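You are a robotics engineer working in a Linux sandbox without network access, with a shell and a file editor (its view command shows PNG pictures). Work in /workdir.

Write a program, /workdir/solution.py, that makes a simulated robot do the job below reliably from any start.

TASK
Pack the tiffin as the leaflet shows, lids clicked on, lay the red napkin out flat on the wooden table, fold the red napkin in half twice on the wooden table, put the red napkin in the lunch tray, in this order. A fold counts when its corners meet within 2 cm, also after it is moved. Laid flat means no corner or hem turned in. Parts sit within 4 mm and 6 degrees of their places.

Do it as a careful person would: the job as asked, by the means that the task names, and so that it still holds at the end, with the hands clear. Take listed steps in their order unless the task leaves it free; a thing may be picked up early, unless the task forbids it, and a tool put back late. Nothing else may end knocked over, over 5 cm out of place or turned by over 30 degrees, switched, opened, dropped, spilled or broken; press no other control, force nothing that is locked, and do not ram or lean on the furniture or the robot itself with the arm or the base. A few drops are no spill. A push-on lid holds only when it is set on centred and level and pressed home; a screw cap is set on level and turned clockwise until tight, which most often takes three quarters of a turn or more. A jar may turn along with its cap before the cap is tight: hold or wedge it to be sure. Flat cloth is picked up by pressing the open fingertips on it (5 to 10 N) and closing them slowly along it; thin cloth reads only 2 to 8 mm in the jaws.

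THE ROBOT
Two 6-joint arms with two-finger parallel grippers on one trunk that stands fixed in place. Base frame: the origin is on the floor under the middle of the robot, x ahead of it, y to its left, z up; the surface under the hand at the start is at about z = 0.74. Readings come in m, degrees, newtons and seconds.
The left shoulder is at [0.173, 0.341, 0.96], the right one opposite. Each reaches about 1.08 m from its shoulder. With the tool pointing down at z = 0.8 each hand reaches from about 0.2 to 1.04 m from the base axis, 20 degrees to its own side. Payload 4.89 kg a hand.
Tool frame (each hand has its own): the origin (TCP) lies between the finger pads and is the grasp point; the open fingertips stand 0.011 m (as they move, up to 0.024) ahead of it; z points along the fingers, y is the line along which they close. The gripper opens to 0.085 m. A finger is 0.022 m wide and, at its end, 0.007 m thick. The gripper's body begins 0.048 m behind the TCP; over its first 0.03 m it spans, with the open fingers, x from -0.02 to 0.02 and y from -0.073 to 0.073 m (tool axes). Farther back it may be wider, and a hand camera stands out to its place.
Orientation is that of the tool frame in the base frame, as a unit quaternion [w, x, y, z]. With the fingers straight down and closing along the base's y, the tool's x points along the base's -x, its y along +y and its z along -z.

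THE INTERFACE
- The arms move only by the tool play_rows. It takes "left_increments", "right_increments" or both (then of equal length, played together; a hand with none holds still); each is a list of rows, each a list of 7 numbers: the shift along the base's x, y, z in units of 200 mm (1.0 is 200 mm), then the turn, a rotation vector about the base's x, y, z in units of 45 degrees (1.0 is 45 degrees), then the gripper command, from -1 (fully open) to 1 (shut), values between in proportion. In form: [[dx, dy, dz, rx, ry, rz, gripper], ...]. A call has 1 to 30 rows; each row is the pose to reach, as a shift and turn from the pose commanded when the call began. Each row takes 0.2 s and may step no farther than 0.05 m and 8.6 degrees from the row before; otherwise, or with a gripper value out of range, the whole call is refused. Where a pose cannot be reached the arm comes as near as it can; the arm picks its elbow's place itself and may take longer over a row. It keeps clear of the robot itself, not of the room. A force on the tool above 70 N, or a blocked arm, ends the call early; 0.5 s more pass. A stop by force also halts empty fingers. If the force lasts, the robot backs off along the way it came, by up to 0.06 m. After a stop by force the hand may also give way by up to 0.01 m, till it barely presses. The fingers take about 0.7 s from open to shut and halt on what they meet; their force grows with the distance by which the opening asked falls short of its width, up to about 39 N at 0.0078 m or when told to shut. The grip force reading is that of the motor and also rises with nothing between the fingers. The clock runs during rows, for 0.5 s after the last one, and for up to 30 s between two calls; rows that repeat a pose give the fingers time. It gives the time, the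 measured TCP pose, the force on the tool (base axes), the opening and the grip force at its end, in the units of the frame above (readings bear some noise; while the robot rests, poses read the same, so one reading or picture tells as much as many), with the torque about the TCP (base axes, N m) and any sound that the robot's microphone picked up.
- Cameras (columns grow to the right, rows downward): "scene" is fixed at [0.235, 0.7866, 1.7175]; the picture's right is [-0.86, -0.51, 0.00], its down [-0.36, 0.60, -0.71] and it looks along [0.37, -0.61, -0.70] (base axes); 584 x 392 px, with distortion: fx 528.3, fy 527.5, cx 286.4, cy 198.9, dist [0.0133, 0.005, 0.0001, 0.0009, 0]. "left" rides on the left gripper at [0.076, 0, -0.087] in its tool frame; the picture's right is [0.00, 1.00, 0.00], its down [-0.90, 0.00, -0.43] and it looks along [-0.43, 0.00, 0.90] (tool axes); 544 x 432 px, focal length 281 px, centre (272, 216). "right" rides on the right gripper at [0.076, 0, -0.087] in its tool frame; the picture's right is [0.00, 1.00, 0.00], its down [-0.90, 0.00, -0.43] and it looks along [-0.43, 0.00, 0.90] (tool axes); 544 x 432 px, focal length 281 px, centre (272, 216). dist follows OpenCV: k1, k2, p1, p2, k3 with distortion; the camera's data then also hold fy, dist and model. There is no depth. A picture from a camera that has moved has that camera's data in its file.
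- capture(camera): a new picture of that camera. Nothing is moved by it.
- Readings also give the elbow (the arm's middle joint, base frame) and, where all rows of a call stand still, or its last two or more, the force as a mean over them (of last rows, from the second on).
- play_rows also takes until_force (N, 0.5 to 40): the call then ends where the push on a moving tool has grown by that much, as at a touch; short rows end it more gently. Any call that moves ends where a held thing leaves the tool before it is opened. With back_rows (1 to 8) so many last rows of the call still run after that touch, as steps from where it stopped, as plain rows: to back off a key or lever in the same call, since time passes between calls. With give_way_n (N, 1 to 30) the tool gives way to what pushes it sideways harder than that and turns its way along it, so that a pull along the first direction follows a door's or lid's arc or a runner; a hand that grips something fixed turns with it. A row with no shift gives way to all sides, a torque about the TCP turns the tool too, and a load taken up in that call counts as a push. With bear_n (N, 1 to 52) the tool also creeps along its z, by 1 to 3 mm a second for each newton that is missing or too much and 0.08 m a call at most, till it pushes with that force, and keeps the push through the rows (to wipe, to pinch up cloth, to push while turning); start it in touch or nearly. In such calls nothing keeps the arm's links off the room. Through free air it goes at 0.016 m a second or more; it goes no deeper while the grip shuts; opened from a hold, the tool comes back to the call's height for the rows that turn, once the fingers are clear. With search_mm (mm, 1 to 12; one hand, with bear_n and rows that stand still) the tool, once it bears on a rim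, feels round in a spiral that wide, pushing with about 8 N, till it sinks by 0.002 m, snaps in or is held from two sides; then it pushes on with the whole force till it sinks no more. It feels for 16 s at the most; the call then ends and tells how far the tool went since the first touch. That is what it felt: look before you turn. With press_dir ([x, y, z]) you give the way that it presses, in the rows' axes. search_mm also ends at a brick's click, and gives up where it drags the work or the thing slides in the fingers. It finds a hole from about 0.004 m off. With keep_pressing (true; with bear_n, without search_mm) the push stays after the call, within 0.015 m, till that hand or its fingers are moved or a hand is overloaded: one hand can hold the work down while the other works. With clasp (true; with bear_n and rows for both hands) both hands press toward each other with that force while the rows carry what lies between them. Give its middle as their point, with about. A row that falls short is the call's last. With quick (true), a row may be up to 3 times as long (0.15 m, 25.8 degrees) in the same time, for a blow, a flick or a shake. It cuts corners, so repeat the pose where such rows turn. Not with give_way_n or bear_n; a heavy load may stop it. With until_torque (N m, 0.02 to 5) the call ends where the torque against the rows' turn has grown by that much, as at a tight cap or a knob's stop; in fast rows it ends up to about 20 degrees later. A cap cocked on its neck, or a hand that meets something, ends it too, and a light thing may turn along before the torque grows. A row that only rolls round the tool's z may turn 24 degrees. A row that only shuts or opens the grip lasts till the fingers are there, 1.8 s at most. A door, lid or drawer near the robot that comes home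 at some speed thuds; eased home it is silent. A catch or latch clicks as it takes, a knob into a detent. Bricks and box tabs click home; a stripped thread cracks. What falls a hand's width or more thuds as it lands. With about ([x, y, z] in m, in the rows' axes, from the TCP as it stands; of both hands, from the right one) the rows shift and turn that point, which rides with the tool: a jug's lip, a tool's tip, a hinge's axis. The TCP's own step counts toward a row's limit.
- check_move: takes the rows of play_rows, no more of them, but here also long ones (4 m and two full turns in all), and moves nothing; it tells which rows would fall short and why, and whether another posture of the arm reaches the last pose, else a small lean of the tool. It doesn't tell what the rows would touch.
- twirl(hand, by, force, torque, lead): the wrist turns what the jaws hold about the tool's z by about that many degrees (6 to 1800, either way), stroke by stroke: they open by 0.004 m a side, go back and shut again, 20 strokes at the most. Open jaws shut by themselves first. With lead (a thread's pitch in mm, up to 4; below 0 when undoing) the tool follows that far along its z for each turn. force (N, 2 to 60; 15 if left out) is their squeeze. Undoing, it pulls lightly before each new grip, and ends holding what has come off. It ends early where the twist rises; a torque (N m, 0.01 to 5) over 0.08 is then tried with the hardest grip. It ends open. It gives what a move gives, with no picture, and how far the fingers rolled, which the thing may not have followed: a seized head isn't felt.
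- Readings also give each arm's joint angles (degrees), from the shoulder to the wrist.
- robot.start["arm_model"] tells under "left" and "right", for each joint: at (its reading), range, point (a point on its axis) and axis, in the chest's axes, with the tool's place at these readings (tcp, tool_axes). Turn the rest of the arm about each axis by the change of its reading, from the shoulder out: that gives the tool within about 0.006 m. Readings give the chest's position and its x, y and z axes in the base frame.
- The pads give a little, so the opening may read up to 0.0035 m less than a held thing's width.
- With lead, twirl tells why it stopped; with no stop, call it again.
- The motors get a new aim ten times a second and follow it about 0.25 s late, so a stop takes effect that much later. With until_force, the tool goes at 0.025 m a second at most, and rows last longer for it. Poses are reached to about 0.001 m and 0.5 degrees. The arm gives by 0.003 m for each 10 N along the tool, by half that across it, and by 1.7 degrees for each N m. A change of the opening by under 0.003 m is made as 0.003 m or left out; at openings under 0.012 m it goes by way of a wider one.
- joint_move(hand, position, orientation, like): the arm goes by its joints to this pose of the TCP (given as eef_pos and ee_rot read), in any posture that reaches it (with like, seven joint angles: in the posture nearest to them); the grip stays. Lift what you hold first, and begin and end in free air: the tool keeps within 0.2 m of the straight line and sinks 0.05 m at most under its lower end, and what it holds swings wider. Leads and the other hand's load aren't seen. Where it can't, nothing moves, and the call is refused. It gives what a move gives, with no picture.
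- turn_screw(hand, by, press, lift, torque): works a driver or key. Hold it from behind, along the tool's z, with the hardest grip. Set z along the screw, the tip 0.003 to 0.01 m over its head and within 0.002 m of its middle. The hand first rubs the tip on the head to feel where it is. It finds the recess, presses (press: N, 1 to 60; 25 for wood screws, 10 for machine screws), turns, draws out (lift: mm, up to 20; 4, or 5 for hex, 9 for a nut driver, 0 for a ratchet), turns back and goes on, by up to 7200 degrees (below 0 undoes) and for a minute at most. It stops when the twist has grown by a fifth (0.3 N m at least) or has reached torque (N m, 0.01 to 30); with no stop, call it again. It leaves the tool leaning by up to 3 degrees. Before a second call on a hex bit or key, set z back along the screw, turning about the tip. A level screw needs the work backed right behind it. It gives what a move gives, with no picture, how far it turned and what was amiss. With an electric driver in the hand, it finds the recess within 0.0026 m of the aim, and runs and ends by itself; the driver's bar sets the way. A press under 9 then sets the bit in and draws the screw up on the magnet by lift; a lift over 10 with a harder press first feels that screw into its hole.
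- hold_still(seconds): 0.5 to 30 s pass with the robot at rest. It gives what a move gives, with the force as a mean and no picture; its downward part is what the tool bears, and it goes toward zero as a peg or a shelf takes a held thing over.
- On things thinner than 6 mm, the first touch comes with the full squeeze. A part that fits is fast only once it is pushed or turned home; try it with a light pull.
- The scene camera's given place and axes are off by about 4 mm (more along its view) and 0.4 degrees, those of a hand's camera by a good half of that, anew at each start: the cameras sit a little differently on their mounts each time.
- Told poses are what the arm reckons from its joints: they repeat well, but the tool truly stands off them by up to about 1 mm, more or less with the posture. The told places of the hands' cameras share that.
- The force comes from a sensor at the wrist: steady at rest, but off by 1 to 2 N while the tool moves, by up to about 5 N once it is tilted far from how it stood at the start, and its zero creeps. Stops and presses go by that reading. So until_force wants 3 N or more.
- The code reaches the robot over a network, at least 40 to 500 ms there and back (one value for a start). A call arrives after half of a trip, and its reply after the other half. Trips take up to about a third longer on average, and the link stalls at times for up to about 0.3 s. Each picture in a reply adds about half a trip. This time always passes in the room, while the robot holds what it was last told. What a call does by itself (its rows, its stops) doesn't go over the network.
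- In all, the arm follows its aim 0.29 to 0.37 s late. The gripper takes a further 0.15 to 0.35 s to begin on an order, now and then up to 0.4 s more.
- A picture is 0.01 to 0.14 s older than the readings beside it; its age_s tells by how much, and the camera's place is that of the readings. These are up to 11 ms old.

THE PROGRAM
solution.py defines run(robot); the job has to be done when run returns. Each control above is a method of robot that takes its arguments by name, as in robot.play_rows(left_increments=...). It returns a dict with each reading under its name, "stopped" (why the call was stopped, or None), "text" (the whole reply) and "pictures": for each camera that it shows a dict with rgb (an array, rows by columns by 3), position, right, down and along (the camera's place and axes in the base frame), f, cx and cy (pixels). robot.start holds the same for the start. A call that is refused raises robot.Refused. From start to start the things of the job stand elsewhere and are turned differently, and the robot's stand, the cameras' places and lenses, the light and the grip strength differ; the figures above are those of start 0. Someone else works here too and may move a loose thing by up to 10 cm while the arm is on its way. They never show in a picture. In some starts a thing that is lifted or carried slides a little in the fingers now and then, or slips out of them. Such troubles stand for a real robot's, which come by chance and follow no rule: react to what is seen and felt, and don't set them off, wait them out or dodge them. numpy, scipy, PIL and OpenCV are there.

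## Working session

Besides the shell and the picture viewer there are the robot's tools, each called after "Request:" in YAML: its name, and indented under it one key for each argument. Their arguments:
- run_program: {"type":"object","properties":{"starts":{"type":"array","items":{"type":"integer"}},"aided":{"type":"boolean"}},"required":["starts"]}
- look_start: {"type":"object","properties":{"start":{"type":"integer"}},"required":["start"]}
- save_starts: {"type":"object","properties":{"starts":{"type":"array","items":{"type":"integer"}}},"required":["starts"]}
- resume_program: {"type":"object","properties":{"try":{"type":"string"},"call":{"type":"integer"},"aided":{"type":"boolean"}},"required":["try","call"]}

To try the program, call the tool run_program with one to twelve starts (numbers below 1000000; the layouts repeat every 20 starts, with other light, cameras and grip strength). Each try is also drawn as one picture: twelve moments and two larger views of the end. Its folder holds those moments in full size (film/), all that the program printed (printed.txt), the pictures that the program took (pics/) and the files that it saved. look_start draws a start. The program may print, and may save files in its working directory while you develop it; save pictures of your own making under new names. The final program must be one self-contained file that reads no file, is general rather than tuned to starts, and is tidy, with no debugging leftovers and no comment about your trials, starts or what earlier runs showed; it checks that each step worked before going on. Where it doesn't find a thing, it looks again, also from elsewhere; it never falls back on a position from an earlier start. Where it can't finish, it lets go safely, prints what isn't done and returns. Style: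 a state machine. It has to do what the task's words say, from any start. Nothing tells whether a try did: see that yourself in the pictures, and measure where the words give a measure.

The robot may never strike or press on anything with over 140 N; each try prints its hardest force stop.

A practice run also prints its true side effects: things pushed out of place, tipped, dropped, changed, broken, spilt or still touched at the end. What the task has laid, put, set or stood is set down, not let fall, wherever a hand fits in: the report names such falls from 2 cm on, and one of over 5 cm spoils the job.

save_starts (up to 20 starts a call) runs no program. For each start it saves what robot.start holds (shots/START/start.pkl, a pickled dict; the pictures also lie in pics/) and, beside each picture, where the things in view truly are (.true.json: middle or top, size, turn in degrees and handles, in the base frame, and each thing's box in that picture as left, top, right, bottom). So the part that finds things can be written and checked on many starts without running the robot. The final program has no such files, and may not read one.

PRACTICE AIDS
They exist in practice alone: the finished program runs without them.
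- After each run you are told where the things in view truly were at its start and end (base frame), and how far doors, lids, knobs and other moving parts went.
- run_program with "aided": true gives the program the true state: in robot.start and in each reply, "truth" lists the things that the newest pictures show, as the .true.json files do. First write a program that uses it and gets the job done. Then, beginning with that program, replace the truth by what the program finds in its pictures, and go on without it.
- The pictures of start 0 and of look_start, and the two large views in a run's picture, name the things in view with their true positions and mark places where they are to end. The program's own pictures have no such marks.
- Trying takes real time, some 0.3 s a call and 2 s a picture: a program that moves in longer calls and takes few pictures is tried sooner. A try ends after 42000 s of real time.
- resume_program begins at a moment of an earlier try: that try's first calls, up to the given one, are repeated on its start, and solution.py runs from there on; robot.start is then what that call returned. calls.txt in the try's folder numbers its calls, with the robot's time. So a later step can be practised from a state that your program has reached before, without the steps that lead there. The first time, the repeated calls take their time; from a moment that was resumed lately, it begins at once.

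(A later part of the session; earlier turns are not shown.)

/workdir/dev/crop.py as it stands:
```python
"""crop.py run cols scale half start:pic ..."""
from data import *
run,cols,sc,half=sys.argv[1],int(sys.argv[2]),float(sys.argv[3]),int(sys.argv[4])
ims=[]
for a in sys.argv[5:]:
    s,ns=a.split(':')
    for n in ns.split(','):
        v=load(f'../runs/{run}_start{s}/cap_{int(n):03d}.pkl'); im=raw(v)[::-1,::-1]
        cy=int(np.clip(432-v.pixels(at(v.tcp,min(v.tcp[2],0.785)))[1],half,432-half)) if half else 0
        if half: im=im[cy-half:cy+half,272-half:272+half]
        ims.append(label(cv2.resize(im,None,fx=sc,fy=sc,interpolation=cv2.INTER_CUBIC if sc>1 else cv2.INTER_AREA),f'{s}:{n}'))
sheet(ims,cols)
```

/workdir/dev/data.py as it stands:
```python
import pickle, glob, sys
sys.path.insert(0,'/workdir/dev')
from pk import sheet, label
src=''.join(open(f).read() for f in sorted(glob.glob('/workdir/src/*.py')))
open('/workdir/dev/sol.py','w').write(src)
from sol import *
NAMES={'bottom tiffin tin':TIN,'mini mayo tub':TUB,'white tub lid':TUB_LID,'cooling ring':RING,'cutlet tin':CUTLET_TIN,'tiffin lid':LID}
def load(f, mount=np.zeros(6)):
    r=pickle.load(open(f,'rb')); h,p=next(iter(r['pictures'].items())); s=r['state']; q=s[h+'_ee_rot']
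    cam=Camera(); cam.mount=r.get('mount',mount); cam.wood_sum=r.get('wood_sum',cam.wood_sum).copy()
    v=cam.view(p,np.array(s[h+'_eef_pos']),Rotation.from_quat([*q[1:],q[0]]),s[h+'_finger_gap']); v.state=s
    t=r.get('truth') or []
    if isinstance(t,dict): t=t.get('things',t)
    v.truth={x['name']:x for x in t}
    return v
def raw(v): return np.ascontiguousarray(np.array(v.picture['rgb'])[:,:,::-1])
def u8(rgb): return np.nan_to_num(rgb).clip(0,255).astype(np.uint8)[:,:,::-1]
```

Request:
run_program:
  starts: [0,24,28,30,31,36]
  aided: true

```text
start 0: the program ran to its end; ended at 358 s after 217 calls; force stops 0; side effects: none; picture: runs/022_start0/film.png
truly, at the start (base frame, m): bottom tiffin tin middle [0.676, 0.269, 0.771], turned -90.0 degrees; mini mayo tub middle [0.575, 0.343, 0.762], turned 104.0 degrees; cooling ring middle [0.681, 0.401, 0.758], turned -90.0 degrees; cutlet tin middle [0.814, 0.269, 0.773], turned -90.0 degrees; white tub lid middle [0.556, 0.26, 0.755], turned -48.0 degrees; tiffin lid middle [0.814, 0.399, 0.765], turned -90.0 degrees; red napkin middle [0.734, 0.007, 0.754], its own corners [[0.901, 0.091, 0.741], [0.894, -0.089, 0.744], [0.569, -0.078, 0.741], [0.573, 0.087, 0.742]], 40% lying open; wooden table top [0.892, 0.005, 0.74], turned -90.0 degrees; lunch tray top [0.665, -0.324, 0.744], turned -89.0 degrees; lunch tray middle [0.665, -0.324, 0.749], turned -89.0 degrees
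truly, at the end (base frame, m): bottom tiffin tin middle [0.677, 0.269, 0.771], turned -90.0 degrees; cutlet tin middle [0.677, 0.269, 0.812], turned -90.0 degrees; tiffin lid middle [0.811, 0.401, 0.765], turned -79.0 degrees; red napkin middle [0.734, 0.007, 0.754], its own corners [[0.901, 0.091, 0.741], [0.894, -0.089, 0.744], [0.569, -0.078, 0.741], [0.573, 0.087, 0.742]], 40% lying open; wooden table top [0.892, 0.005, 0.74], turned -90.0 degrees; lunch tray top [0.665, -0.324, 0.744], turned -89.0 degrees; tiffin board middle [0.706, 0.333, 0.744], turned -90.0 degrees; lunch tray middle [0.665, -0.324, 0.749], turned -89.0 degrees; tiffin leaflet middle [1.081, 0.125, 0.873], turned -90.0 degrees
SLID cutlet tin [-0.3 -0.4 -2.8] 1.5
pack the tiffin: the tin is no longer where it was
pack the tiffin: the tin is no longer where it was
pack the tiffin: the tin is no longer where it was
pack the tiffin: the tin is no longer where it was
pack the tiffin: the tin is no longer where it was
SLID tiffin lid [-0.  -0.3 -7.6] 0.1
pack the tiffin: the tin is no longer where it was
Not done: pack the tiffin

start 24: the program ran to its end; ended at 697 s after 347 calls; force stops 0; side effects: none; picture: runs/022_start24/film.png
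truly, at the start (base frame, m): bottom tiffin tin middle [0.724, 0.169, 0.771], turned -91.0 degrees; mini mayo tub middle [0.609, 0.326, 0.762], turned 130.0 degrees; cooling ring middle [0.731, 0.301, 0.758], turned -91.0 degrees; cutlet tin middle [0.862, 0.166, 0.773], turned -91.0 degrees; white tub lid middle [0.597, 0.098, 0.751], turned -172.0 degrees; tiffin lid middle [0.864, 0.296, 0.765], turned -91.0 degrees; red napkin middle [0.784, -0.093, 0.754], its own corners [[0.951, -0.009, 0.741], [0.944, -0.188, 0.744], [0.619, -0.178, 0.741], [0.623, -0.013, 0.742]], 40% lying open; wooden table top [0.943, -0.095, 0.74], turned -90.0 degrees; lunch tray top [0.741, -0.423, 0.744], turned -90.0 degrees; lunch tray middle [0.741, -0.423, 0.749], turned -90.0 degrees
truly, at the end (base frame, m): bottom tiffin tin middle [0.723, 0.167, 0.771], turned -91.0 degrees; cutlet tin middle [0.724, 0.166, 0.812], turned -93.0 degrees; tiffin lid middle [0.864, 0.292, 0.765], turned -91.0 degrees; red napkin middle [0.784, -0.093, 0.754], its own corners [[0.951, -0.009, 0.741], [0.944, -0.188, 0.744], [0.619, -0.178, 0.741], [0.623, -0.013, 0.742]], 40% lying open; wooden table top [0.943, -0.095, 0.74], turned -90.0 degrees; lunch tray top [0.741, -0.423, 0.744], turned -90.0 degrees; tiffin board middle [0.755, 0.232, 0.744], turned -91.0 degrees; tiffin leaflet middle [1.131, 0.025, 0.873], turned -90.0 degrees; lunch tray middle [0.741, -0.423, 0.749], turned -90.0 degrees
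SLID tub lid [-2.8 -1.2 -5.5] 15.4
pack the tiffin: the cooling ring is not between the fingers
pack the tiffin: the pictures of the cooling ring do not agree
SLID cutlet tin [ 0.6  0.1 -3.3] 1.3
pack the tiffin: the tin is no longer where it was
SLID cutlet tin [ 0.6 -0.2 -1.7] 1.5
pack the tiffin: the tin is no longer where it was
SLID cutlet tin [-0.2  0.1 -1.2] 1.0
pack the tiffin: the tin is no longer where it was
SLID cutlet tin [ 1.  -0.1 -4.4] 1.2
pack the tiffin: the tin is no longer where it was
SLID cutlet tin [-1.   0.6 -0.9] 1.8
pack the tiffin: the tin is no longer where it was
pack the tiffin: the tin is no longer where it was
pack the tiffin: the tin is no longer where it was
pack the tiffin: the tin is no longer where it was
pack the tiffin: the tin is no longer where it was
pack the tiffin: the tin is no longer where it was
Not done: pack the tiffin

start 28: the program ran to its end; ended at 390 s after 205 calls; force stops 0; side effects: none; picture: runs/022_start28/film.png
truly, at the start (base frame, m): bottom tiffin tin middle [0.626, 0.169, 0.771], turned -90.0 degrees; mini mayo tub middle [0.48, 0.306, 0.759], turned 49.0 degrees; cooling ring middle [0.631, 0.301, 0.758], turned -90.0 degrees; cutlet tin middle [0.764, 0.169, 0.773], turned -90.0 degrees; white tub lid middle [0.511, 0.089, 0.751], turned 173.0 degrees; tiffin lid middle [0.764, 0.299, 0.765], turned -90.0 degrees; red napkin middle [0.684, -0.093, 0.754], its own corners [[0.851, -0.009, 0.741], [0.844, -0.189, 0.744], [0.519, -0.178, 0.741], [0.523, -0.013, 0.742]], 40% lying open; wooden table top [0.842, -0.095, 0.74], turned -90.0 degrees; lunch tray top [0.641, -0.423, 0.744], turned -90.0 degrees; lunch tray middle [0.641, -0.423, 0.749], turned -90.0 degrees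; tiffin board middle [0.656, 0.233, 0.744], turned -90.0 degrees
truly, at the end (base frame, m): bottom tiffin tin middle [0.627, 0.169, 0.771], turned -90.0 degrees; cutlet tin middle [0.627, 0.169, 0.812], turned -88.0 degrees; tiffin lid middle [0.764, 0.299, 0.765], turned -90.0 degrees; red napkin middle [0.684, -0.093, 0.754], its own corners [[0.851, -0.009, 0.741], [0.844, -0.189, 0.744], [0.519, -0.178, 0.741], [0.523, -0.013, 0.742]], 40% lying open; wooden table top [0.842, -0.095, 0.74], turned -90.0 degrees; lunch tray top [0.641, -0.423, 0.744], turned -90.0 degrees; tiffin board middle [0.656, 0.233, 0.744], turned -90.0 degrees; lunch tray middle [0.641, -0.423, 0.749], turned -90.0 degrees; tiffin leaflet middle [1.031, 0.025, 0.873], turned -90.0 degrees
pack the tiffin: the mayo tub slipped out of the fingers
SLID tub lid [-0.1 -0.5 -1.6] 2.7
pack the tiffin: the pictures of the cooling ring do not agree
pack the tiffin: the tin is no longer where it was
SLID cutlet tin [ 0.7 -0.4 -3. ] 0.8
pack the tiffin: the tin is no longer where it was
SLID cutlet tin [ 0.6 -0.4 -2.6] 0.9
pack the tiffin: the tin is no longer where it was
pack the tiffin: the tin is no longer where it was
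SLID cutlet tin [ 0.2 -0.2 -2.9] 0.7
pack the tiffin: the tin is no longer where it was
SLID cutlet tin [-0.7 -0.5 -2.8] 1.7
Not done: pack the tiffin

start 30: the program ran to its end; ended at 390 s after 255 calls; force stops 0; side effects: none; picture: runs/022_start30/film.png
truly, at the start (base frame, m): bottom tiffin tin middle [0.607, 0.177, 0.768], turned 86.0 degrees; mini mayo tub middle [0.529, 0.448, 0.76], turned 50.0 degrees; cooling ring middle [0.679, 0.405, 0.758], turned -89.0 degrees; cutlet tin middle [0.813, 0.274, 0.773], turned -89.0 degrees; white tub lid middle [0.575, 0.286, 0.755], turned -89.0 degrees; tiffin lid middle [0.812, 0.404, 0.765], turned -89.0 degrees; red napkin middle [0.734, 0.007, 0.754], its own corners [[0.901, 0.091, 0.741], [0.894, -0.088, 0.744], [0.569, -0.078, 0.741], [0.573, 0.087, 0.742]], 40% lying open; wooden table top [0.892, 0.005, 0.74], turned -90.0 degrees; lunch tray top [0.691, -0.323, 0.744], turned -90.0 degrees; lunch tray middle [0.691, -0.323, 0.749], turned -90.0 degrees; tiffin board middle [0.705, 0.337, 0.744], turned -89.0 degrees
truly, at the end (base frame, m): bottom tiffin tin middle [0.677, 0.272, 0.771], turned 87.0 degrees; cooling ring middle [0.678, 0.271, 0.762], turned -90.0 degrees; cutlet tin middle [0.816, 0.272, 0.773], turned -85.0 degrees; white tub lid middle [0.678, 0.273, 0.779], turned -85.0 degrees; tiffin lid middle [0.812, 0.404, 0.765], turned -89.0 degrees; red napkin middle [0.734, 0.007, 0.754], its own corners [[0.901, 0.091, 0.741], [0.894, -0.088, 0.744], [0.569, -0.078, 0.741], [0.573, 0.087, 0.742]], 40% lying open; lunch tray top [0.691, -0.323, 0.744], turned -90.0 degrees; tiffin board middle [0.705, 0.337, 0.744], turned -89.0 degrees; tiffin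 leaflet middle [1.081, 0.125, 0.873], turned -90.0 degrees; lunch tray middle [0.691, -0.323, 0.749], turned -90.0 degrees
SLID mayo tub [-1.5 -0.1  1.5] 3.8
pack the tiffin: the jaws did not close on the cooling ring
pack the tiffin: the tin is no longer where it was
SLID cutlet tin [ 0.2  0.4 -8.6] 1.5
pack the tiffin: the tin is no longer where it was
pack the tiffin: the tin is no longer where it was
pack the tiffin: the tin is no longer where it was
SLID cutlet tin [-0.2 -0.4 -2.1] 1.5
pack the tiffin: the tin is no longer where it was
pack the tiffin: the tin is no longer where it was
Not done: pack the tiffin

start 31: the program ran to its end; ended at 446 s after 219 calls; force stops 0; side effects: none; picture: runs/022_start31/film.png
truly, at the start (base frame, m): bottom tiffin tin middle [0.577, 0.216, 0.771], turned -87.0 degrees; mini mayo tub middle [0.472, 0.372, 0.762], turned -89.0 degrees; cooling ring middle [0.576, 0.348, 0.758], turned -87.0 degrees; cutlet tin middle [0.715, 0.223, 0.773], turned -87.0 degrees; white tub lid middle [0.438, 0.252, 0.754], turned 176.0 degrees; tiffin lid middle [0.709, 0.353, 0.765], turned -87.0 degrees; red napkin middle [0.634, -0.043, 0.754], its own corners [[0.801, 0.041, 0.741], [0.794, -0.139, 0.744], [0.469, -0.128, 0.741], [0.473, 0.037, 0.742]], 40% lying open; wooden table top [0.792, -0.045, 0.74], turned -90.0 degrees; lunch tray top [0.591, -0.373, 0.744], turned -90.0 degrees; tiffin board middle [0.604, 0.282, 0.744], turned -87.0 degrees; lunch tray middle [0.591, -0.373, 0.749], turned -90.0 degrees
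truly, at the end (base frame, m): bottom tiffin tin middle [0.578, 0.216, 0.771], turned -87.0 degrees; cooling ring middle [0.577, 0.216, 0.762], turned -86.0 degrees; cutlet tin middle [0.711, 0.222, 0.773], turned -88.0 degrees; white tub lid middle [0.577, 0.217, 0.779], turned 176.0 degrees; tiffin lid middle [0.709, 0.353, 0.765], turned -87.0 degrees; red napkin middle [0.634, -0.043, 0.754], its own corners [[0.801, 0.041, 0.741], [0.794, -0.139, 0.744], [0.469, -0.128, 0.741], [0.473, 0.037, 0.742]], 40% lying open; wooden table top [0.792, -0.045, 0.74], turned -90.0 degrees; lunch tray top [0.591, -0.373, 0.744], turned -90.0 degrees; tiffin board middle [0.604, 0.282, 0.744], turned -87.0 degrees; tiffin leaflet middle [0.981, 0.075, 0.873], turned -90.0 degrees; lunch tray middle [0.591, -0.373, 0.749], turned -90.0 degrees
SLID tub lid [-0.  -0.1 -2.4] 6.2
pack the tiffin: the cooling ring is not between the fingers
SLID cutlet tin [ 1.9 -0.6 -3.4] 0.7
pack the tiffin: the tin is no longer where it was
SLID cutlet tin [ 0.9 -0.6 -1.2] 0.5
pack the tiffin: the tin is no longer where it was
pack the tiffin: the tin is no longer where it was
pack the tiffin: the tin is no longer where it was
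SLID cutlet tin [ 1.7 -0.5 -2.9] 1.0
pack the tiffin: the tin is no longer where it was
SLID cutlet tin [ 0.6 -0.3 -3.1] 0.7
pack the tiffin: the tin is no longer where it was
Not done: pack the tiffin

start 36: the program ran to its end; ended at 381 s after 238 calls; force stops 0; side effects: none; picture: runs/022_start36/film.png
truly, at the start (base frame, m): bottom tiffin tin middle [0.599, 0.126, 0.771], turned -49.0 degrees; mini mayo tub middle [0.543, 0.335, 0.762], turned -146.0 degrees; cooling ring middle [0.681, 0.301, 0.758], turned -90.0 degrees; cutlet tin middle [0.814, 0.169, 0.773], turned -90.0 degrees; white tub lid middle [0.556, 0.25, 0.755], turned 65.0 degrees; tiffin lid middle [0.814, 0.299, 0.765], turned -90.0 degrees; red napkin middle [0.734, -0.093, 0.754], its own corners [[0.901, -0.009, 0.741], [0.894, -0.189, 0.744], [0.569, -0.178, 0.741], [0.573, -0.013, 0.742]], 40% lying open; wooden table top [0.892, -0.095, 0.74], turned -90.0 degrees; lunch tray top [0.691, -0.423, 0.744], turned -90.0 degrees; tiffin board middle [0.706, 0.233, 0.744], turned -90.0 degrees; lunch tray middle [0.691, -0.423, 0.749], turned -90.0 degrees
truly, at the end (base frame, m): bottom tiffin tin middle [0.63, 0.178, 0.771], turned -50.0 degrees; cooling ring middle [0.63, 0.178, 0.762], turned -91.0 degrees; cutlet tin middle [0.816, 0.168, 0.773], turned -89.0 degrees; white tub lid middle [0.63, 0.178, 0.779], turned 65.0 degrees; tiffin lid middle [0.814, 0.299, 0.765], turned -90.0 degrees; red napkin middle [0.734, -0.093, 0.754], its own corners [[0.901, -0.009, 0.741], [0.894, -0.189, 0.744], [0.569, -0.178, 0.741], [0.573, -0.013, 0.742]], 40% lying open; wooden table top [0.892, -0.095, 0.74], turned -90.0 degrees; lunch tray top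 [0.691, -0.423, 0.744], turned -90.0 degrees; tiffin board middle [0.706, 0.233, 0.744], turned -90.0 degrees; tiffin leaflet middle [1.081, 0.025, 0.873], turned -90.0 degrees; lunch tray middle [0.691, -0.423, 0.749], turned -90.0 degrees
pack the tiffin: the cooling ring is not between the fingers
pack the tiffin: the tin is no longer where it was
SLID cutlet tin [-0.6 -0.7 -2.5] 1.5
pack the tiffin: the tin is no longer where it was
pack the tiffin: the tin is no longer where it was
pack the tiffin: the tin is no longer where it was
pack the tiffin: the tin is no longer where it was
pack the tiffin: the tin is no longer where it was
Not done: pack the tiffin
```

```bash
cd /workdir && grep -v "^      t=" runs/022_start0/log.txt | cut -c1-170 | sed -n 1,110p
```

```text
 STATE SURVEY 0 0.0
  pic 1 left
  pic 2 left
 STATE CALIBRATE 0 9.4
  pic 3 left
  pic 4 left
  pic 5 left
  mount [ 0.6 -2.3  2.4 -0.3  0.6  0.2] cutlet tin [814.1 269.3 798.1] tilt 0.5 share 0.72 ERR [0.3 0.2 0.1] truetilt 0
 STATE STAND_TIN 0 18.3
  pic 6 left
  pic 7 left
  measure bottom tin [676.  269.  794.2] tilt 0.6 share 0.78 ERR [0.3 0.1 0.2] truetilt 0
 STATE PUT_PART 0 23.0
  pic 8 left
  pic 9 left
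  measure mayo tub [575.  343.4 774.8] tilt 2.7 share 1.00 ERR [ 0.6  0.1 -1.2] truetilt 0
  pic 10 left
  follow [-0.8 -0.4  0.6] mayo tub [574.3 343.  775.4] tilt 0.4 share 1.00 ERR [-0.7  0.  -0.6] truetilt 0
  pic 11 left
  hold [ 0.4 -0.2 -0.6] unmoved 0.97 mayo tub [676.2 268.3 837. ] tilt 1.9 share 0.97 ERR [ 0.7  0.4 -2. ] truetilt 0
  follow [-0.  -0.  -0.1] bottom tin [676.  269.  794.1] tilt 0.5 share 0.78 ERR [-0.2  0.   0.1] truetilt 0
  pic 12 left
  follow [-0.5 -0.2  0.1] bottom tin [675.6 268.8 794.3] tilt 0.3 share 0.77 ERR [-0.3 -0.1  0.3] truetilt 0
   short -1.4 moved 0.0005257644974198247
 STATE PUT_PART 0 48.4
  pic 13 left
  pic 14 left
  measure mayo tub [676.1 269.1 778.2] tilt 2.2 share 1.00 ERR [ 0.6 -0.  -1.8] truetilt 0
  pic 15 left
  follow [-0.   0.2  0.1] bottom tin [676.  269.2 794.3] tilt 0.3 share 0.82 ERR [0.1 0.3 0.3] truetilt 0
 STATE PUT_PART 1 54.4
  pic 16 left
  pic 17 left
  measure tub lid [555.6 260.7 761.7] tilt 2.9 share 1.00 ERR [-0.1  0.5 -0. ] truetilt 0
  pic 18 left
  follow [-0.6 -0.7 -0.2] tub lid [555.  259.9 761.6] tilt 0.1 share 0.95 ERR [-1.  -0.1 -0.2] truetilt 0
  pic 19 left
  hold [ 0.2  0.  -2. ] unmoved 0.94 tub lid [676.3 269.9 821.3] tilt 1.5 share 0.92 ERR [ 0.5 -0.1 -1.5] truetilt 0
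  follow [-0.2  0.2 -0. ] bottom tin [675.8 269.3 794.1] tilt 0.1 share 0.76 ERR [-0.2  0.3  0.1] truetilt 0
  pic 20 left
  follow [-0.  -0.2  0.3] bottom tin [676.  268.9 794.4] tilt 0.1 share 0.89 ERR [ 0.  -0.1  0.4] truetilt 0
   short 0.8 moved 0.00018925531162187397
 STATE PUT_PART 1 80.9
  pic 21 left
  pic 22 left
  measure tub lid [675.8 269.6 786.3] tilt 1.8 share 0.80 ERR [-0.   0.4 -0.5] truetilt 0
  pic 23 left
  follow [-0.   0.2 -0.1] bottom tin [676.  269.3 794.1] tilt 0.2 share 0.85 ERR [0.  0.4 0.1] truetilt 0
 STATE CLICK_LID 1 86.7
 STATE PUT_PART 2 96.5
  pic 24 left
  pic 25 left
  measure cooling ring [681.5 401.2 767.3] tilt 0.9 share 0.95 ERR [0.4 0.2 0.8] truetilt 0
  pic 26 left
  follow [-0.6  0.  -0.2] cooling ring [681.  401.2 767.1] tilt 0.4 share 1.00 ERR [-0.   0.2  0.6] truetilt 0
  pic 27 left
  hold [-0.6 -0.5 -0.3] unmoved 0.97 cooling ring [675.8 268.8 828.3] tilt 0.4 share 0.97 ERR [-0.1 -0.2 -0.2] truetilt 0
  follow [ 0.  -0.2  0.3] bottom tin [676.1 268.8 794.5] tilt 0.1 share 0.59 ERR [ 0.  -0.2  0.5] truetilt 0
  pic 28 left
  follow [-0.1 -0.1  0.2] bottom tin [676.  268.9 794.4] tilt 0.2 share 0.99 ERR [ 0.  -0.   0.4] truetilt 0
   short 0 moved 0.0001516200121106175
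 STATE PUT_PART 2 120.6
  pic 29 left
  pic 30 left
  measure cooling ring [678.5 266.8 769.5] tilt 4.9 share 0.63 ERR [ 0.5 -1.4 -1. ] truetilt 0
  pic 31 left
  follow [0.6 0.  0.1] bottom tin [676.6 269.  794.2] tilt 0.2 share 0.75 ERR [0.7 0.1 0.2] truetilt 0
 STATE PUT_PART 3 125.5
  pic 32 left
  pic 33 left
  measure cutlet tin [814.4 269.3 798.2] tilt 0.3 share 0.86 ERR [0.5 0.4 0.2] truetilt 0
  pic 34 left
  follow [-0.6 -0.4 -0.1] cutlet tin [813.8 268.9 798.1] tilt 0.2 share 0.75 ERR [-0.2  0.   0.1] truetilt 0
  pic 35 left
  hold [ 0.3  0.1 -2.4] unmoved 0.85 cutlet tin [676.5 269.7 857.9] tilt 1.5 share 0.71 ERR [ 0.1  1.1 -2.1] truetilt 0
  follow [ 1.4 -0.5 -1.2] bottom tin [677.5 268.5 793. ] tilt 0.3 share 0.42 ERR [ 1.3 -0.6 -1. ] truetilt 0
  pic 36 left
  follow [-2.  -2.2 -0.1] bottom tin [675.5 266.3 794. ] tilt 0.2 share 0.36 ERR [-0.6 -2.7  0. ] truetilt 0
   short 0.5 moved None
  pic 37 left
  hold [-0.3 -0.4 -2.8] unmoved 0.29 cutlet tin [678.  267.7 856.7] tilt 1.5 share 0.61 ERR [-0.6  0.5 -2.3] truetilt 0
SLID cutlet tin [-0.3 -0.4 -2.8] 1.5
  follow [-0.5  2.4  0.5] bottom tin [676.9 270.9 794.6] tilt 0.3 share 0.42 ERR [1.1 1.9 0.6] truetilt 0
  pic 38 left
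  follow [-0.2 -1.8  0.9] bottom tin [676.7 269.  795. ] tilt 0.2 share 0.45 ERR [-0.3  0.1  1. ] truetilt 0
   short 1.4 moved 0.0018499824573643855
 STATE PUT_PART 3 155.3
  pic 39 left
  pic 40 left
  measure cutlet tin [677.  268.9 837.4] tilt 0.4 share 0.72 ERR [0.2 0.  0.4] truetilt 0
  pic 41 left
  follow [-0.7  1.2  0.2] bottom tin [676.  270.2 794.3] tilt 0.2 share 0.44 ERR [-1.   1.2  0.3] truetilt 0
 STATE PUT_PART 4 160.9
  pic 42 left
  pic 43 left
  measure tiffin lid [814.5 399.3 756.5] tilt 0.6 share 0.97 ERR [0.5 0.2 0.5] truetilt 0
  pic 44 left
  follow [-0.2 -0.  -0.2] tiffin lid [814.3 399.2 756.4] tilt 0.1 share 0.98 ERR [0.3 0.2 0.4] truetilt 0
  pic 45 left
  hold [-0.1 -0.2  0. ] unmoved 0.98 tiffin lid [675.8 270.6 858.2] tilt 0.3 share 0.98 ERR [-0.2  0.6  0.2] truetilt 0
  follow [-0.3  1.1  0.3] cutlet tin [675.7 271.3 837.5] tilt 0.0 share 0.24 ERR [-1.3  2.3  0.5] truetilt 0
pack the tiffin: the tin is no longer where it was
 STATE PUT_PART 4 193.1
  pic 46 left
  pic 47 left
  measure tiffin lid [814.8 402.8 756.5] tilt 0.3 share 0.95 ERR [ 0.8 -0.3  0.5] truetilt 0
  pic 48 left
  follow [-0.1 -0.2  0.2] tiffin lid [814.6 402.6 756.7] tilt 0.2 share 1.00 ERR [ 0.6 -0.4  0.7] truetilt 0
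  pic 49 left
  hold [-0.4 -0.   0.2] unmoved 0.98 tiffin lid [675.1 270.9 857.9] tilt 0.3 share 0.98 ERR [ 0.1 -0.1  0.9] truetilt 0
```

```bash
cd /workdir && grep -n -B14 -A12 "slipped" runs/022_start28/log.txt | cut -c1-210; grep -h " hold" runs/022_start*/log.txt | grep -v "cutlet\|tiffin lid" | cut -c1-170
```

```text
24-      t=33.8 l p=[0.5038, 0.3026, 0.8569] e=[-0.1  0.1  0.1] F=[0.2, -0.4, -0.7] g=0.0852/0.1    
25-  pic 9 left
26-  measure mayo tub [476.4 306.2 771.9] tilt 16.1 share 1.00 ERR [ 0.3 -0.1 -0.6] truetilt 17
27-      t=35.8 l p=[0.4606, 0.3073, 0.8387] e=[-0.  -0.3  0.6] F=[1.0, -0.3, -1.4] g=0.0604/0.0    
28-      t=37.0 l p=[0.4608, 0.3076, 0.8269] e=[0.2 0.  0.1] F=[1.1, -0.2, -1.5] g=0.0604/0.0    
29-      t=40.2 l p=[0.4746, 0.3064, 0.7786] e=[ 0.2 -0.  -0.2] F=[0.5, -0.2, -1.4] g=0.0604/0.1 {'until_force': 4.0}   
30-  pic 10 left
31-  follow [-1.5  0.3  0.5] mayo tub [474.9 306.5 772.4] tilt 16.6 share 0.71 ERR [-1.2  0.2  0. ] truetilt 17
32-      t=43.2 l p=[0.4744, 0.3065, 0.779] e=[-0.   0.1  0.2] F=[0.4, -0.1, -1.3] g=0.0439/20.4    
33-      t=45.0 l p=[0.4747, 0.3066, 0.8455] e=[0.3 0.2 0. ] F=[0.3, -0.1, -2.4] g=0.0439/20.6    
34-      t=48.4 l p=[0.6256, 0.1689, 0.8454] e=[-0.   0.  -0.1] F=[-0.2, 0.6, -0.6] g=0.0379/0.1    row 11 (left hand): the held thing left the tool; the commanded pose is no 
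35-      t=49.8 l p=[0.6258, 0.169, 0.8457] e=[0.2 0.1 0.2] F=[-0.2, 0.6, -0.4] g=0.0379/0.1    
36-  pic 11 left
37-  hold [ 4.2 -2.8 -8.2] unmoved 0.00 mayo tub [629.9 166.2 830.1] tilt 16.2 share 0.15 ERR [ 0.  -2.8 50.7] truetilt 0
38:pack the tiffin: the mayo tub slipped out of the fingers
39-      t=52.5 l p=[0.6253, 0.169, 0.8959] e=[-0.5  0.   0.2] F=[0.1, 0.2, -0.3] g=0.0379/0.0    
40- STATE PUT_PART 0 52.5
41-      t=55.2 l p=[0.4912, 0.2806, 0.8522] e=[-0.2  0.3  0.3] F=[1.2, 0.1, -0.4] g=0.0852/0.0    
42-  pic 12 left
43-      t=58.4 l p=[0.4362, 0.3065, 0.9998] e=[-0.2  0.3 -0.2] F=[0.7, -0.1, 0.0] g=0.0852/0.1    
44-  pic 13 left
45-      t=62.0 l p=[0.6439, 0.1414, 0.8516] e=[-0.8  0.3 -0.3] F=[0.5, 0.4, 0.4] g=0.0852/0.1    
46-  pic 14 left
47-      t=65.1 l p=[0.6596, 0.1675, 0.8518] e=[-0.1  0.4 -0.1] F=[-0.6, -0.3, -0.4] g=0.0852/0.0    
48-  pic 15 left
49-  measure mayo tub [625.7 169.  777.9] tilt 3.5 share 0.88 ERR [ 0.5 -0.4 -2.1] truetilt 0
50-  pic 16 left
  hold [ 0.4 -0.2 -0.6] unmoved 0.97 mayo tub [676.2 268.3 837. ] tilt 1.9 share 0.97 ERR [ 0.7  0.4 -2. ] truetilt 0
  hold [ 0.2  0.  -2. ] unmoved 0.94 tub lid [676.3 269.9 821.3] tilt 1.5 share 0.92 ERR [ 0.5 -0.1 -1.5] truetilt 0
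  hold [-0.6 -0.5 -0.3] unmoved 0.97 cooling ring [675.8 268.8 828.3] tilt 0.4 share 0.97 ERR [-0.1 -0.2 -0.2] truetilt 0
  hold [-0.1  0.4 -0.5] unmoved 0.97 mayo tub [724.5 168.6 837.6] tilt 2.1 share 1.00 ERR [-0.   0.5 -2.4] truetilt 0
  hold [-2.8 -1.2 -5.5] unmoved 0.08 tub lid [720.3 167.9 818. ] tilt 15.4 share 0.69 ERR [-1.2 -0.1 -3.6] truetilt 3
  hold [-0.5  0.1 -0.1] unmoved 1.00 cooling ring [722.9 168.4 829.1] tilt 1.5 share 1.00 ERR [ 0.1 -0.6 -0.4] truetilt 0
  hold [ 4.2 -2.8 -8.2] unmoved 0.00 mayo tub [629.9 166.2 830.1] tilt 16.2 share 0.15 ERR [ 0.  -2.8 50.7] truetilt 0
  hold [-0.1 -0.5 -1.6] unmoved 0.76 tub lid [625.6 168.7 822.2] tilt 2.7 share 0.97 ERR [-0.6 -0.  -1.6] truetilt 2
  hold [0.1 0.  0.1] unmoved 0.95 cooling ring [626.  168.3 829.1] tilt 0.6 share 0.93 ERR [ 0.1  0.3 -0.4] truetilt 0
  hold [-1.5 -0.1  1.5] unmoved 0.56 mayo tub [674.1 272.5 839.7] tilt 3.8 share 1.00 ERR [-0.9  0.5 -0.3] truetilt 4
  hold [ 0.5  0.3 -1.4] unmoved 0.94 tub lid [676.1 272.8 822.2] tilt 1.4 share 0.92 ERR [-0.8  0.8 -1.6] truetilt 0
  hold [-0.2 -0.2 -0.1] unmoved 0.93 cooling ring [676.4 271.5 829.4] tilt 0.5 share 0.93 ERR [-0.6  0.5 -0.1] truetilt 0
  hold [-0.8 -0.3  0.2] unmoved 1.00 mayo tub [575.8 216.2 838.6] tilt 0.8 share 0.97 ERR [-1.4  0.3 -0.4] truetilt 0
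  hold [-0.  -0.1 -2.4] unmoved 0.50 tub lid [575.9 216.4 821. ] tilt 6.2 share 0.95 ERR [ 0.5  0.8 -2.8] truetilt 5
  hold [ 0.2  0.1 -0.3] unmoved 0.97 cooling ring [576.7 216.3 828.5] tilt 0.3 share 0.97 ERR [-0.3  0.3  0. ] truetilt 0
  hold [ 0.3 -0.2 -1. ] unmoved 0.94 mayo tub [629.3 178.6 837.3] tilt 1.4 share 0.97 ERR [ 0.6  0.6 -1.7] truetilt 0
  hold [ 0.7 -0.3 -1.6] unmoved 0.92 tub lid [630.2 177.8 821.6] tilt 1.5 share 0.94 ERR [ 0.3  0.9 -2.2] truetilt 0
  hold [-0.4 -1.2 -0.1] unmoved 1.00 cooling ring [629.2 177.6 828.6] tilt 0.2 share 1.00 ERR [0.2 0.6 0.1] truetilt 0
```

```bash
cd /workdir && grep -h -B4 "not between\|did not close\|do not agree" runs/022_start*/log.txt | cut -c1-190; grep -h "measure cooling" runs/022_start*/log.txt | cut -c1-150; grep -h "snap\|click" runs/022_start*/log.txt | cut -c1-190
```

```text
      t=137.6 l p=[0.7319, 0.3002, 0.8265] e=[0.4 0.2 0.5] F=[0.2, 0.5, 0.3] g=0.0156/0.0    
      t=140.4 l p=[0.7319, 0.3001, 0.7848] e=[0.4 0.1 0.8] F=[-0.3, 0.0, 0.2] g=0.0156/0.0 {'until_force': 4.0}   
  pic 26 left
  follow [-3.3 -1.3 -0.1] cooling ring [728.2 298.7 767.6] tilt 0.0 share 0.10 ERR [79.2 -6.3  1.1] truetilt 0
pack the tiffin: the cooling ring is not between the fingers
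--
  pic 35 left
      t=190.7 l p=[0.7537, 0.1686, 0.8528] e=[ 0.6 -0.2  1.4] F=[0.3, -0.8, 0.0] g=0.0852/0.2    
  pic 36 left
  measure cooling ring [724.4 165.9 766.1] tilt 1.0 share 0.38 ERR [ 1.6 -3.1 -4.4] truetilt 0
pack the tiffin: the pictures of the cooling ring do not agree
--
  pic 32 left
      t=160.7 l p=[0.6609, 0.1681, 0.8433] e=[ 0.2 -0.3  0.2] F=[0.2, -0.4, -0.1] g=0.0852/0.0    
  pic 33 left
  measure cooling ring [627.4 167.  766.3] tilt 0.6 share 0.27 ERR [ 0.5 -1.9 -4.2] truetilt 0
pack the tiffin: the pictures of the cooling ring do not agree
--
  follow [ 0.1 -0.3  0.7] cooling ring [678.5 405.3 766.6] tilt 0.3 share 0.97 ERR [-0.5  0.4  0.1] truetilt 0
      t=135.7 l p=[0.6783, 0.4067, 0.785] e=[-0.1  1.1  2.7] F=[-1.7, 1.6, 6.6] g=0.0435/0.1    
      t=137.5 l p=[0.6783, 0.4069, 0.785] e=[0.  0.2 0. ] F=[-1.9, -0.2, 7.1] g=0.0435/0.1    
      t=139.4 l p=[0.6777, 0.4065, 0.7824] e=[-0.6 -0.2 -2.6] F=[0.0, -0.5, -0.4] g=0.016/0.0    
pack the tiffin: the jaws did not close on the cooling ring
--
      t=197.8 l p=[0.5783, 0.2147, 0.825] e=[ 0.3 -0.2 -0.2] F=[0.1, -0.1, 0.7] g=0.0156/0.1    
      t=199.8 l p=[0.5784, 0.2147, 0.8098] e=[ 0.4 -0.2 26.6] F=[-0.4, -0.2, 1.7] g=0.0156/0.1 {'until_force': 4.0}   row 6 (left hand): the force on the tool changed by as much as was asked
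  pic 40 left
  follow [ 0.8 -1.2  0.5] cooling ring [578.8 213.7 767.3] tilt 0.2 share 0.98 ERR [ 1.8 -2.2 -3.2] truetilt 0
pack the tiffin: the cooling ring is not between the fingers
--
      t=129.3 l p=[0.6806, 0.3023, 0.8257] e=[-0.1  0.3  0.3] F=[0.2, 0.8, 0.1] g=0.016/0.0    
      t=131.8 l p=[0.6806, 0.3022, 0.7837] e=[-0.1  0.2  0.3] F=[-0.3, 0.0, -0.1] g=0.016/0.1 {'until_force': 4.0}   
  pic 29 left
  follow [ 1.3 -1.7  0. ] cooling ring [682.  300.2 767.1] tilt 0.0 share 0.08 ERR [86.  -0.8  0.6] truetilt 0
pack the tiffin: the cooling ring is not between the fingers
  measure cooling ring [681.5 401.2 767.3] tilt 0.9 share 0.95 ERR [0.4 0.2 0.8] truetilt 0
  measure cooling ring [678.5 266.8 769.5] tilt 4.9 share 0.63 ERR [ 0.5 -1.4 -1. ] truetilt 0
  measure cooling ring [731.5 300.  767.6] tilt 0.9 share 0.92 ERR [ 0.4 -1.1  1.1] truetilt 0
  measure cooling ring [648.9 304.7 768. ] tilt 1.2 share 0.98 ERR [-0.2 -0.4  1.5] truetilt 0
  measure cooling ring [724.4 165.9 766.1] tilt 1.0 share 0.38 ERR [ 1.6 -3.1 -4.4] truetilt 0
  measure cooling ring [725.  166.6 768.6] tilt 2.7 share 0.72 ERR [ 1.8 -2.1 -1.9] truetilt 0
  measure cooling ring [630.9 300.9 767. ] tilt 1.0 share 0.92 ERR [-0.3 -0.1  0.5] truetilt 0
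  measure cooling ring [627.4 167.  766.3] tilt 0.6 share 0.27 ERR [ 0.5 -1.9 -4.2] truetilt 0
  measure cooling ring [628.5 168.6 768.4] tilt 3.2 share 0.73 ERR [ 1.1 -0.5 -2.1] truetilt 0
  measure cooling ring [678.4 405.6 765.9] tilt 0.8 share 0.88 ERR [-0.6  0.5 -0.6] truetilt 0
  measure cooling ring [677.7 407.1 766.6] tilt 0.3 share 0.97 ERR [-0.4  0.1  0.1] truetilt 0
  measure cooling ring [678.6 272.6 768.2] tilt 4.9 share 0.63 ERR [ 0.3  1.  -2.2] truetilt 0
  measure cooling ring [575.1 348.7 766.7] tilt 0.7 share 0.95 ERR [-1.   0.8  0.2] truetilt 0
  measure cooling ring [578.  214.9 766.8] tilt 2.9 share 0.65 ERR [ 0.7 -0.7 -3.7] truetilt 0
  measure cooling ring [578.4 215.3 768.8] tilt 3.5 share 0.65 ERR [ 0.9 -0.4 -1.7] truetilt 0
  measure cooling ring [680.7 302.  767. ] tilt 0.5 share 0.95 ERR [-0.3  0.9  0.5] truetilt 0
  measure cooling ring [595.9 302.2 767.1] tilt 0.7 share 0.95 ERR [-0.2  1.2  0.6] truetilt 0
  measure cooling ring [631.4 179.9 767.7] tilt 5.7 share 0.73 ERR [ 0.2  2.1 -2.8] truetilt 0
      t=94.5 l p=[0.677, 0.2695, 0.809] e=[ 0.3 -0.3 -1.5] F=[-4.9, 0.4, 19.9] g=0.0/28.9 {'bear_n': 20} snap  
      t=125.6 l p=[0.725, 0.1687, 0.8088] e=[ 0.5  0.1 -1.6] F=[-3.9, 0.7, 20.1] g=0.0/10.5 {'bear_n': 20} snap  
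      t=116.8 l p=[0.6263, 0.1692, 0.8087] e=[ 0.5 -0.4 -1.9] F=[-3.4, 1.1, 19.6] g=0.0/24.7 {'bear_n': 20} snap  
      t=120.0 l p=[0.6776, 0.2731, 0.8092] e=[ 0.  -0.2 -1.3] F=[-2.8, 1.3, 19.5] g=0.0/22.8 {'bear_n': 20} snap  
      t=124.8 l p=[0.5762, 0.2169, 0.8091] e=[ 0.6  0.  -1.3] F=[-3.3, 1.2, 19.9] g=0.0/9.9 {'bear_n': 20} snap  
      t=119.9 l p=[0.6309, 0.1783, 0.8083] e=[-0.1 -0.4 -1.2] F=[-3.0, 1.7, 28.9] g=0.0/31.1 {'bear_n': 30} snap  
```

```bash
cd /workdir/dev && n=$(grep -B2 "SLID tub lid" ../runs/022_start24/log.txt | grep -o "pic [0-9]*" | cut -c5-); python3 crop.py 022 3 0.8 0 0:35,36,45,30,19 24:$n
```

```text
(no output)
```

View /workdir/v/a.png

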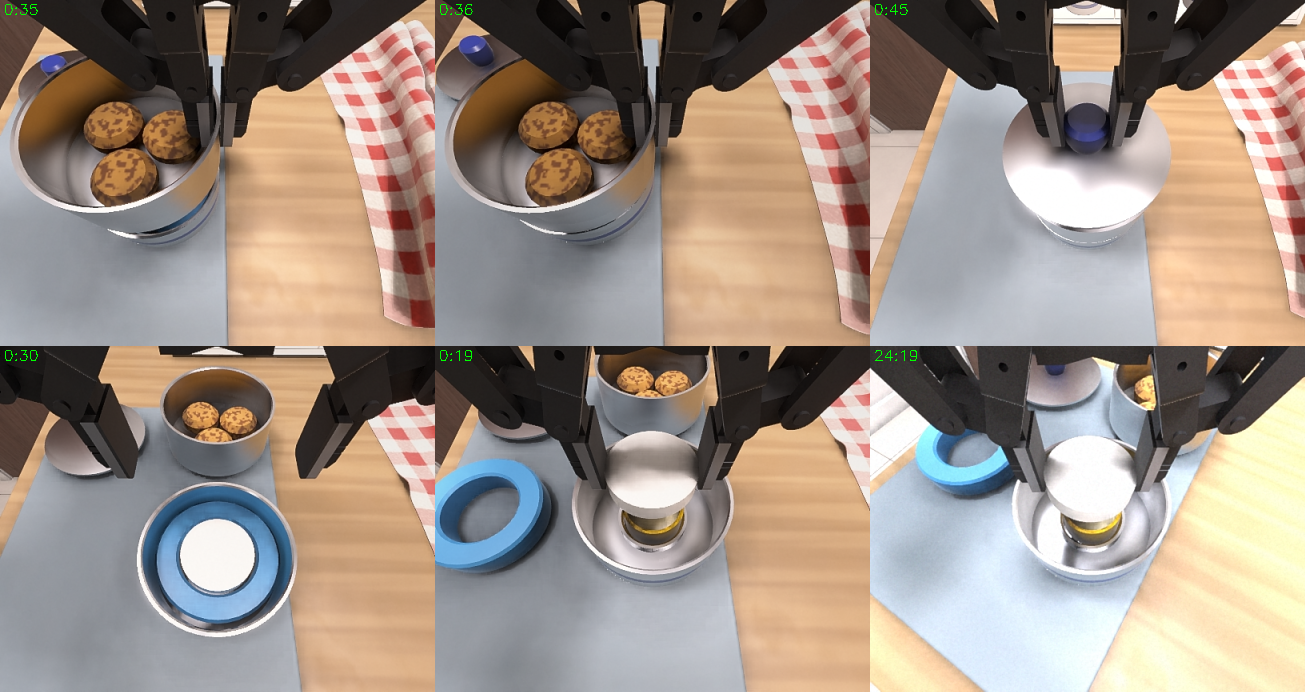

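```bash
cd /workdir && for s in 0 24 28 30 31 36; do grep -A2 "follow.*cooling ring.*share [01].[09]" runs/022_start$s/log.txt | grep "t=" | cut -c1-120; done; for s in 0 24 ; do grep -A3 "follow.*\(cutlet tin \[8\|tiffin lid\)" runs/022_start$s/log.txt | grep "t=" | cut -c1-120 | head -6; done; grep -h "hold.*cutlet" runs/022_start*/log.txt | cut -c1-150 | head -12
```

```text
      t=108.8 l p=[0.6816, 0.4009, 0.7844] e=[ 0.1 -0.3  0.7] F=[-0.5, 0.1, 0.1] g=0.0493/0.1    
      t=110.3 l p=[0.6816, 0.4008, 0.8464] e=[ 0.1 -0.4  0.3] F=[0.1, -0.1, -1.3] g=0.0486/0.0    
      t=169.4 l p=[0.6491, 0.305, 0.7851] e=[0.2 0.3 0.7] F=[0.6, -0.4, -0.6] g=0.0495/0.2    
      t=171.2 l p=[0.6486, 0.305, 0.8463] e=[-0.3  0.3  0.1] F=[0.2, 0.0, -0.3] g=0.0495/0.0    
      t=134.4 l p=[0.6311, 0.3006, 0.7845] e=[ 0.2 -0.3  1.1] F=[-0.1, 0.0, 1.3] g=0.0492/0.2    
      t=136.2 l p=[0.6307, 0.3007, 0.846] e=[-0.2 -0.2 -0.6] F=[0.7, 0.0, -1.6] g=0.0492/0.0    
      t=135.7 l p=[0.6783, 0.4067, 0.785] e=[-0.1  1.1  2.7] F=[-1.7, 1.6, 6.6] g=0.0435/0.1    
      t=137.5 l p=[0.6783, 0.4069, 0.785] e=[0.  0.2 0. ] F=[-1.9, -0.2, 7.1] g=0.0435/0.1    
      t=156.2 l p=[0.6785, 0.4069, 0.7844] e=[ 0.8 -0.2  1.4] F=[-0.1, -0.1, 1.8] g=0.0488/0.1    
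      t=157.7 l p=[0.6781, 0.4071, 0.8455] e=[-0.4  0.2 -1.3] F=[-0.7, 0.4, -2.2] g=0.0488/0.0    
      t=143.5 l p=[0.5751, 0.3481, 0.7841] e=[-0.  -0.6  1. ] F=[-0.3, 0.0, 2.1] g=0.0501/0.1    
      t=145.4 l p=[0.5749, 0.3481, 0.8471] e=[-0.2 -0.6  0.6] F=[0.1, 0.1, -0.9] g=0.0497/0.1    
      t=202.8 l p=[0.5781, 0.2148, 0.8594] e=[-0.3  0.1 -0.4] F=[-0.2, -0.1, -0.2] g=0.0156/0.0    
      t=133.8 l p=[0.6803, 0.3024, 0.8335] e=[-0.3  0.2 -0.2] F=[-0.2, 1.0, -0.5] g=0.016/0.0    
      t=151.9 l p=[0.5959, 0.3024, 0.784] e=[-0.   0.2  0.5] F=[-0.3, -0.1, 1.6] g=0.0496/0.1    
      t=153.5 l p=[0.5958, 0.3022, 0.8454] e=[-0.1 -0.  -0.5] F=[-0.2, 0.3, -1.4] g=0.0492/0.0    
      t=138.0 l p=[0.8145, 0.2193, 0.8039] e=[ 0.1  0.5 -0.3] F=[-1.8, -1.1, 0.0] g=0.0038/35.3    
      t=139.5 l p=[0.8143, 0.2195, 0.8657] e=[-0.1  0.7 -0.1] F=[0.6, -0.7, -3.8] g=0.0038/35.8    
      t=141.6 l p=[0.6762, 0.219, 0.8659] e=[0.1 0.5 0.1] F=[-0.1, -0.1, -2.7] g=0.0038/35.8    
      t=173.9 l p=[0.8145, 0.3997, 0.7911] e=[-0.   0.4 -0.1] F=[0.1, 0.2, -0.2] g=0.0259/37.4    
      t=175.8 l p=[0.8145, 0.3997, 0.8927] e=[-0.   0.4  0.3] F=[0.0, 0.3, -1.6] g=0.0259/38.5    
      t=178.6 l p=[0.6759, 0.2708, 0.8927] e=[-0.   0.6  0.3] F=[0.4, 0.3, -1.3] g=0.0259/38.3    
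      t=217.8 l p=[0.8371, 0.1221, 0.8054] e=[0.3 0.2 1.2] F=[0.3, 0.3, 0.8] g=0.0036/16.4    
      t=219.6 l p=[0.8373, 0.122, 0.8678] e=[0.5 0.1 0.4] F=[0.5, 0.2, -2.4] g=0.0036/16.8    
      t=222.1 l p=[0.6982, 0.1253, 0.8674] e=[0.2 0.4 0. ] F=[0.2, -0.4, -2.1] g=0.0036/16.3    
      t=305.3 l p=[0.8358, 0.1208, 0.8043] e=[ 0.5 -0.8  0. ] F=[-1.3, 0.5, 1.5] g=0.0036/16.5    
      t=307.2 l p=[0.8352, 0.1209, 0.8657] e=[-0.1 -0.7 -0.3] F=[-0.1, -0.5, -2.0] g=0.0036/16.0    
      t=309.8 l p=[0.6943, 0.1226, 0.8659] e=[-0.4 -0.7 -0.1] F=[0.7, 0.1, -1.1] g=0.0036/16.8    
  hold [ 0.3  0.1 -2.4] unmoved 0.85 cutlet tin [676.5 269.7 857.9] tilt 1.5 share 0.71 ERR [ 0.1  1.1 -2.1] truetilt 0
  hold [-0.3 -0.4 -2.8] unmoved 0.29 cutlet tin [678.  267.7 856.7] tilt 1.5 share 0.61 ERR [-0.6  0.5 -2.3] truetilt 0
  hold [ 0.6  0.1 -3.3] unmoved 0.47 cutlet tin [724.  169.1 856.7] tilt 1.3 share 0.79 ERR [ 1.3  0.6 -3.3] truetilt 1
  hold [-1.   0.2  2.2] unmoved 0.72 cutlet tin [722.3 168.6 862.1] tilt 0.8 share 0.81 ERR [ 0.7  0.4 -0.9] truetilt 0
  hold [-1.1  0.1  2.6] unmoved 0.75 cutlet tin [722.  168.7 862.8] tilt 0.6 share 0.91 ERR [ 0.1  0.5 -0.2] truetilt 0
  hold [ 0.3 -0.1 -0.1] unmoved 0.73 cutlet tin [724.2 169.2 860.1] tilt 1.3 share 0.76 ERR [ 1.7 -0.2 -2.9] truetilt 0
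  hold [-0.5  0.4 -0.4] unmoved 0.72 cutlet tin [721.1 168.8 859.4] tilt 1.2 share 0.71 ERR [ 0.4  1.3 -3.6] truetilt 0
  hold [ 0.1 -0.2 -0.4] unmoved 0.76 cutlet tin [723.4 170.3 860.2] tilt 0.4 share 0.75 ERR [ 1.6  0.3 -3.8] truetilt 1
  hold [-0.4 -0.2  0.7] unmoved 0.81 cutlet tin [718.9 166.2 860.9] tilt 1.6 share 0.78 ERR [ 0.3 -0.1 -2.1] truetilt 2
  hold [ 0.6 -0.2 -1.7] unmoved 0.58 cutlet tin [719.4 166.5 858. ] tilt 1.5 share 0.83 ERR [ 0.6 -0.1 -1. ] truetilt 1
  hold [-0.2  0.1 -1.2] unmoved 0.61 cutlet tin [719.3 167.6 857.6] tilt 1.0 share 0.82 ERR [ 0.4  0.2 -0.4] truetilt 1
  hold [ 1.  -0.1 -4.4] unmoved 0.52 cutlet tin [719.8 167.6 855.6] tilt 1.2 share 0.76 ERR [ 2.   0.1 -3.4] truetilt 1
```

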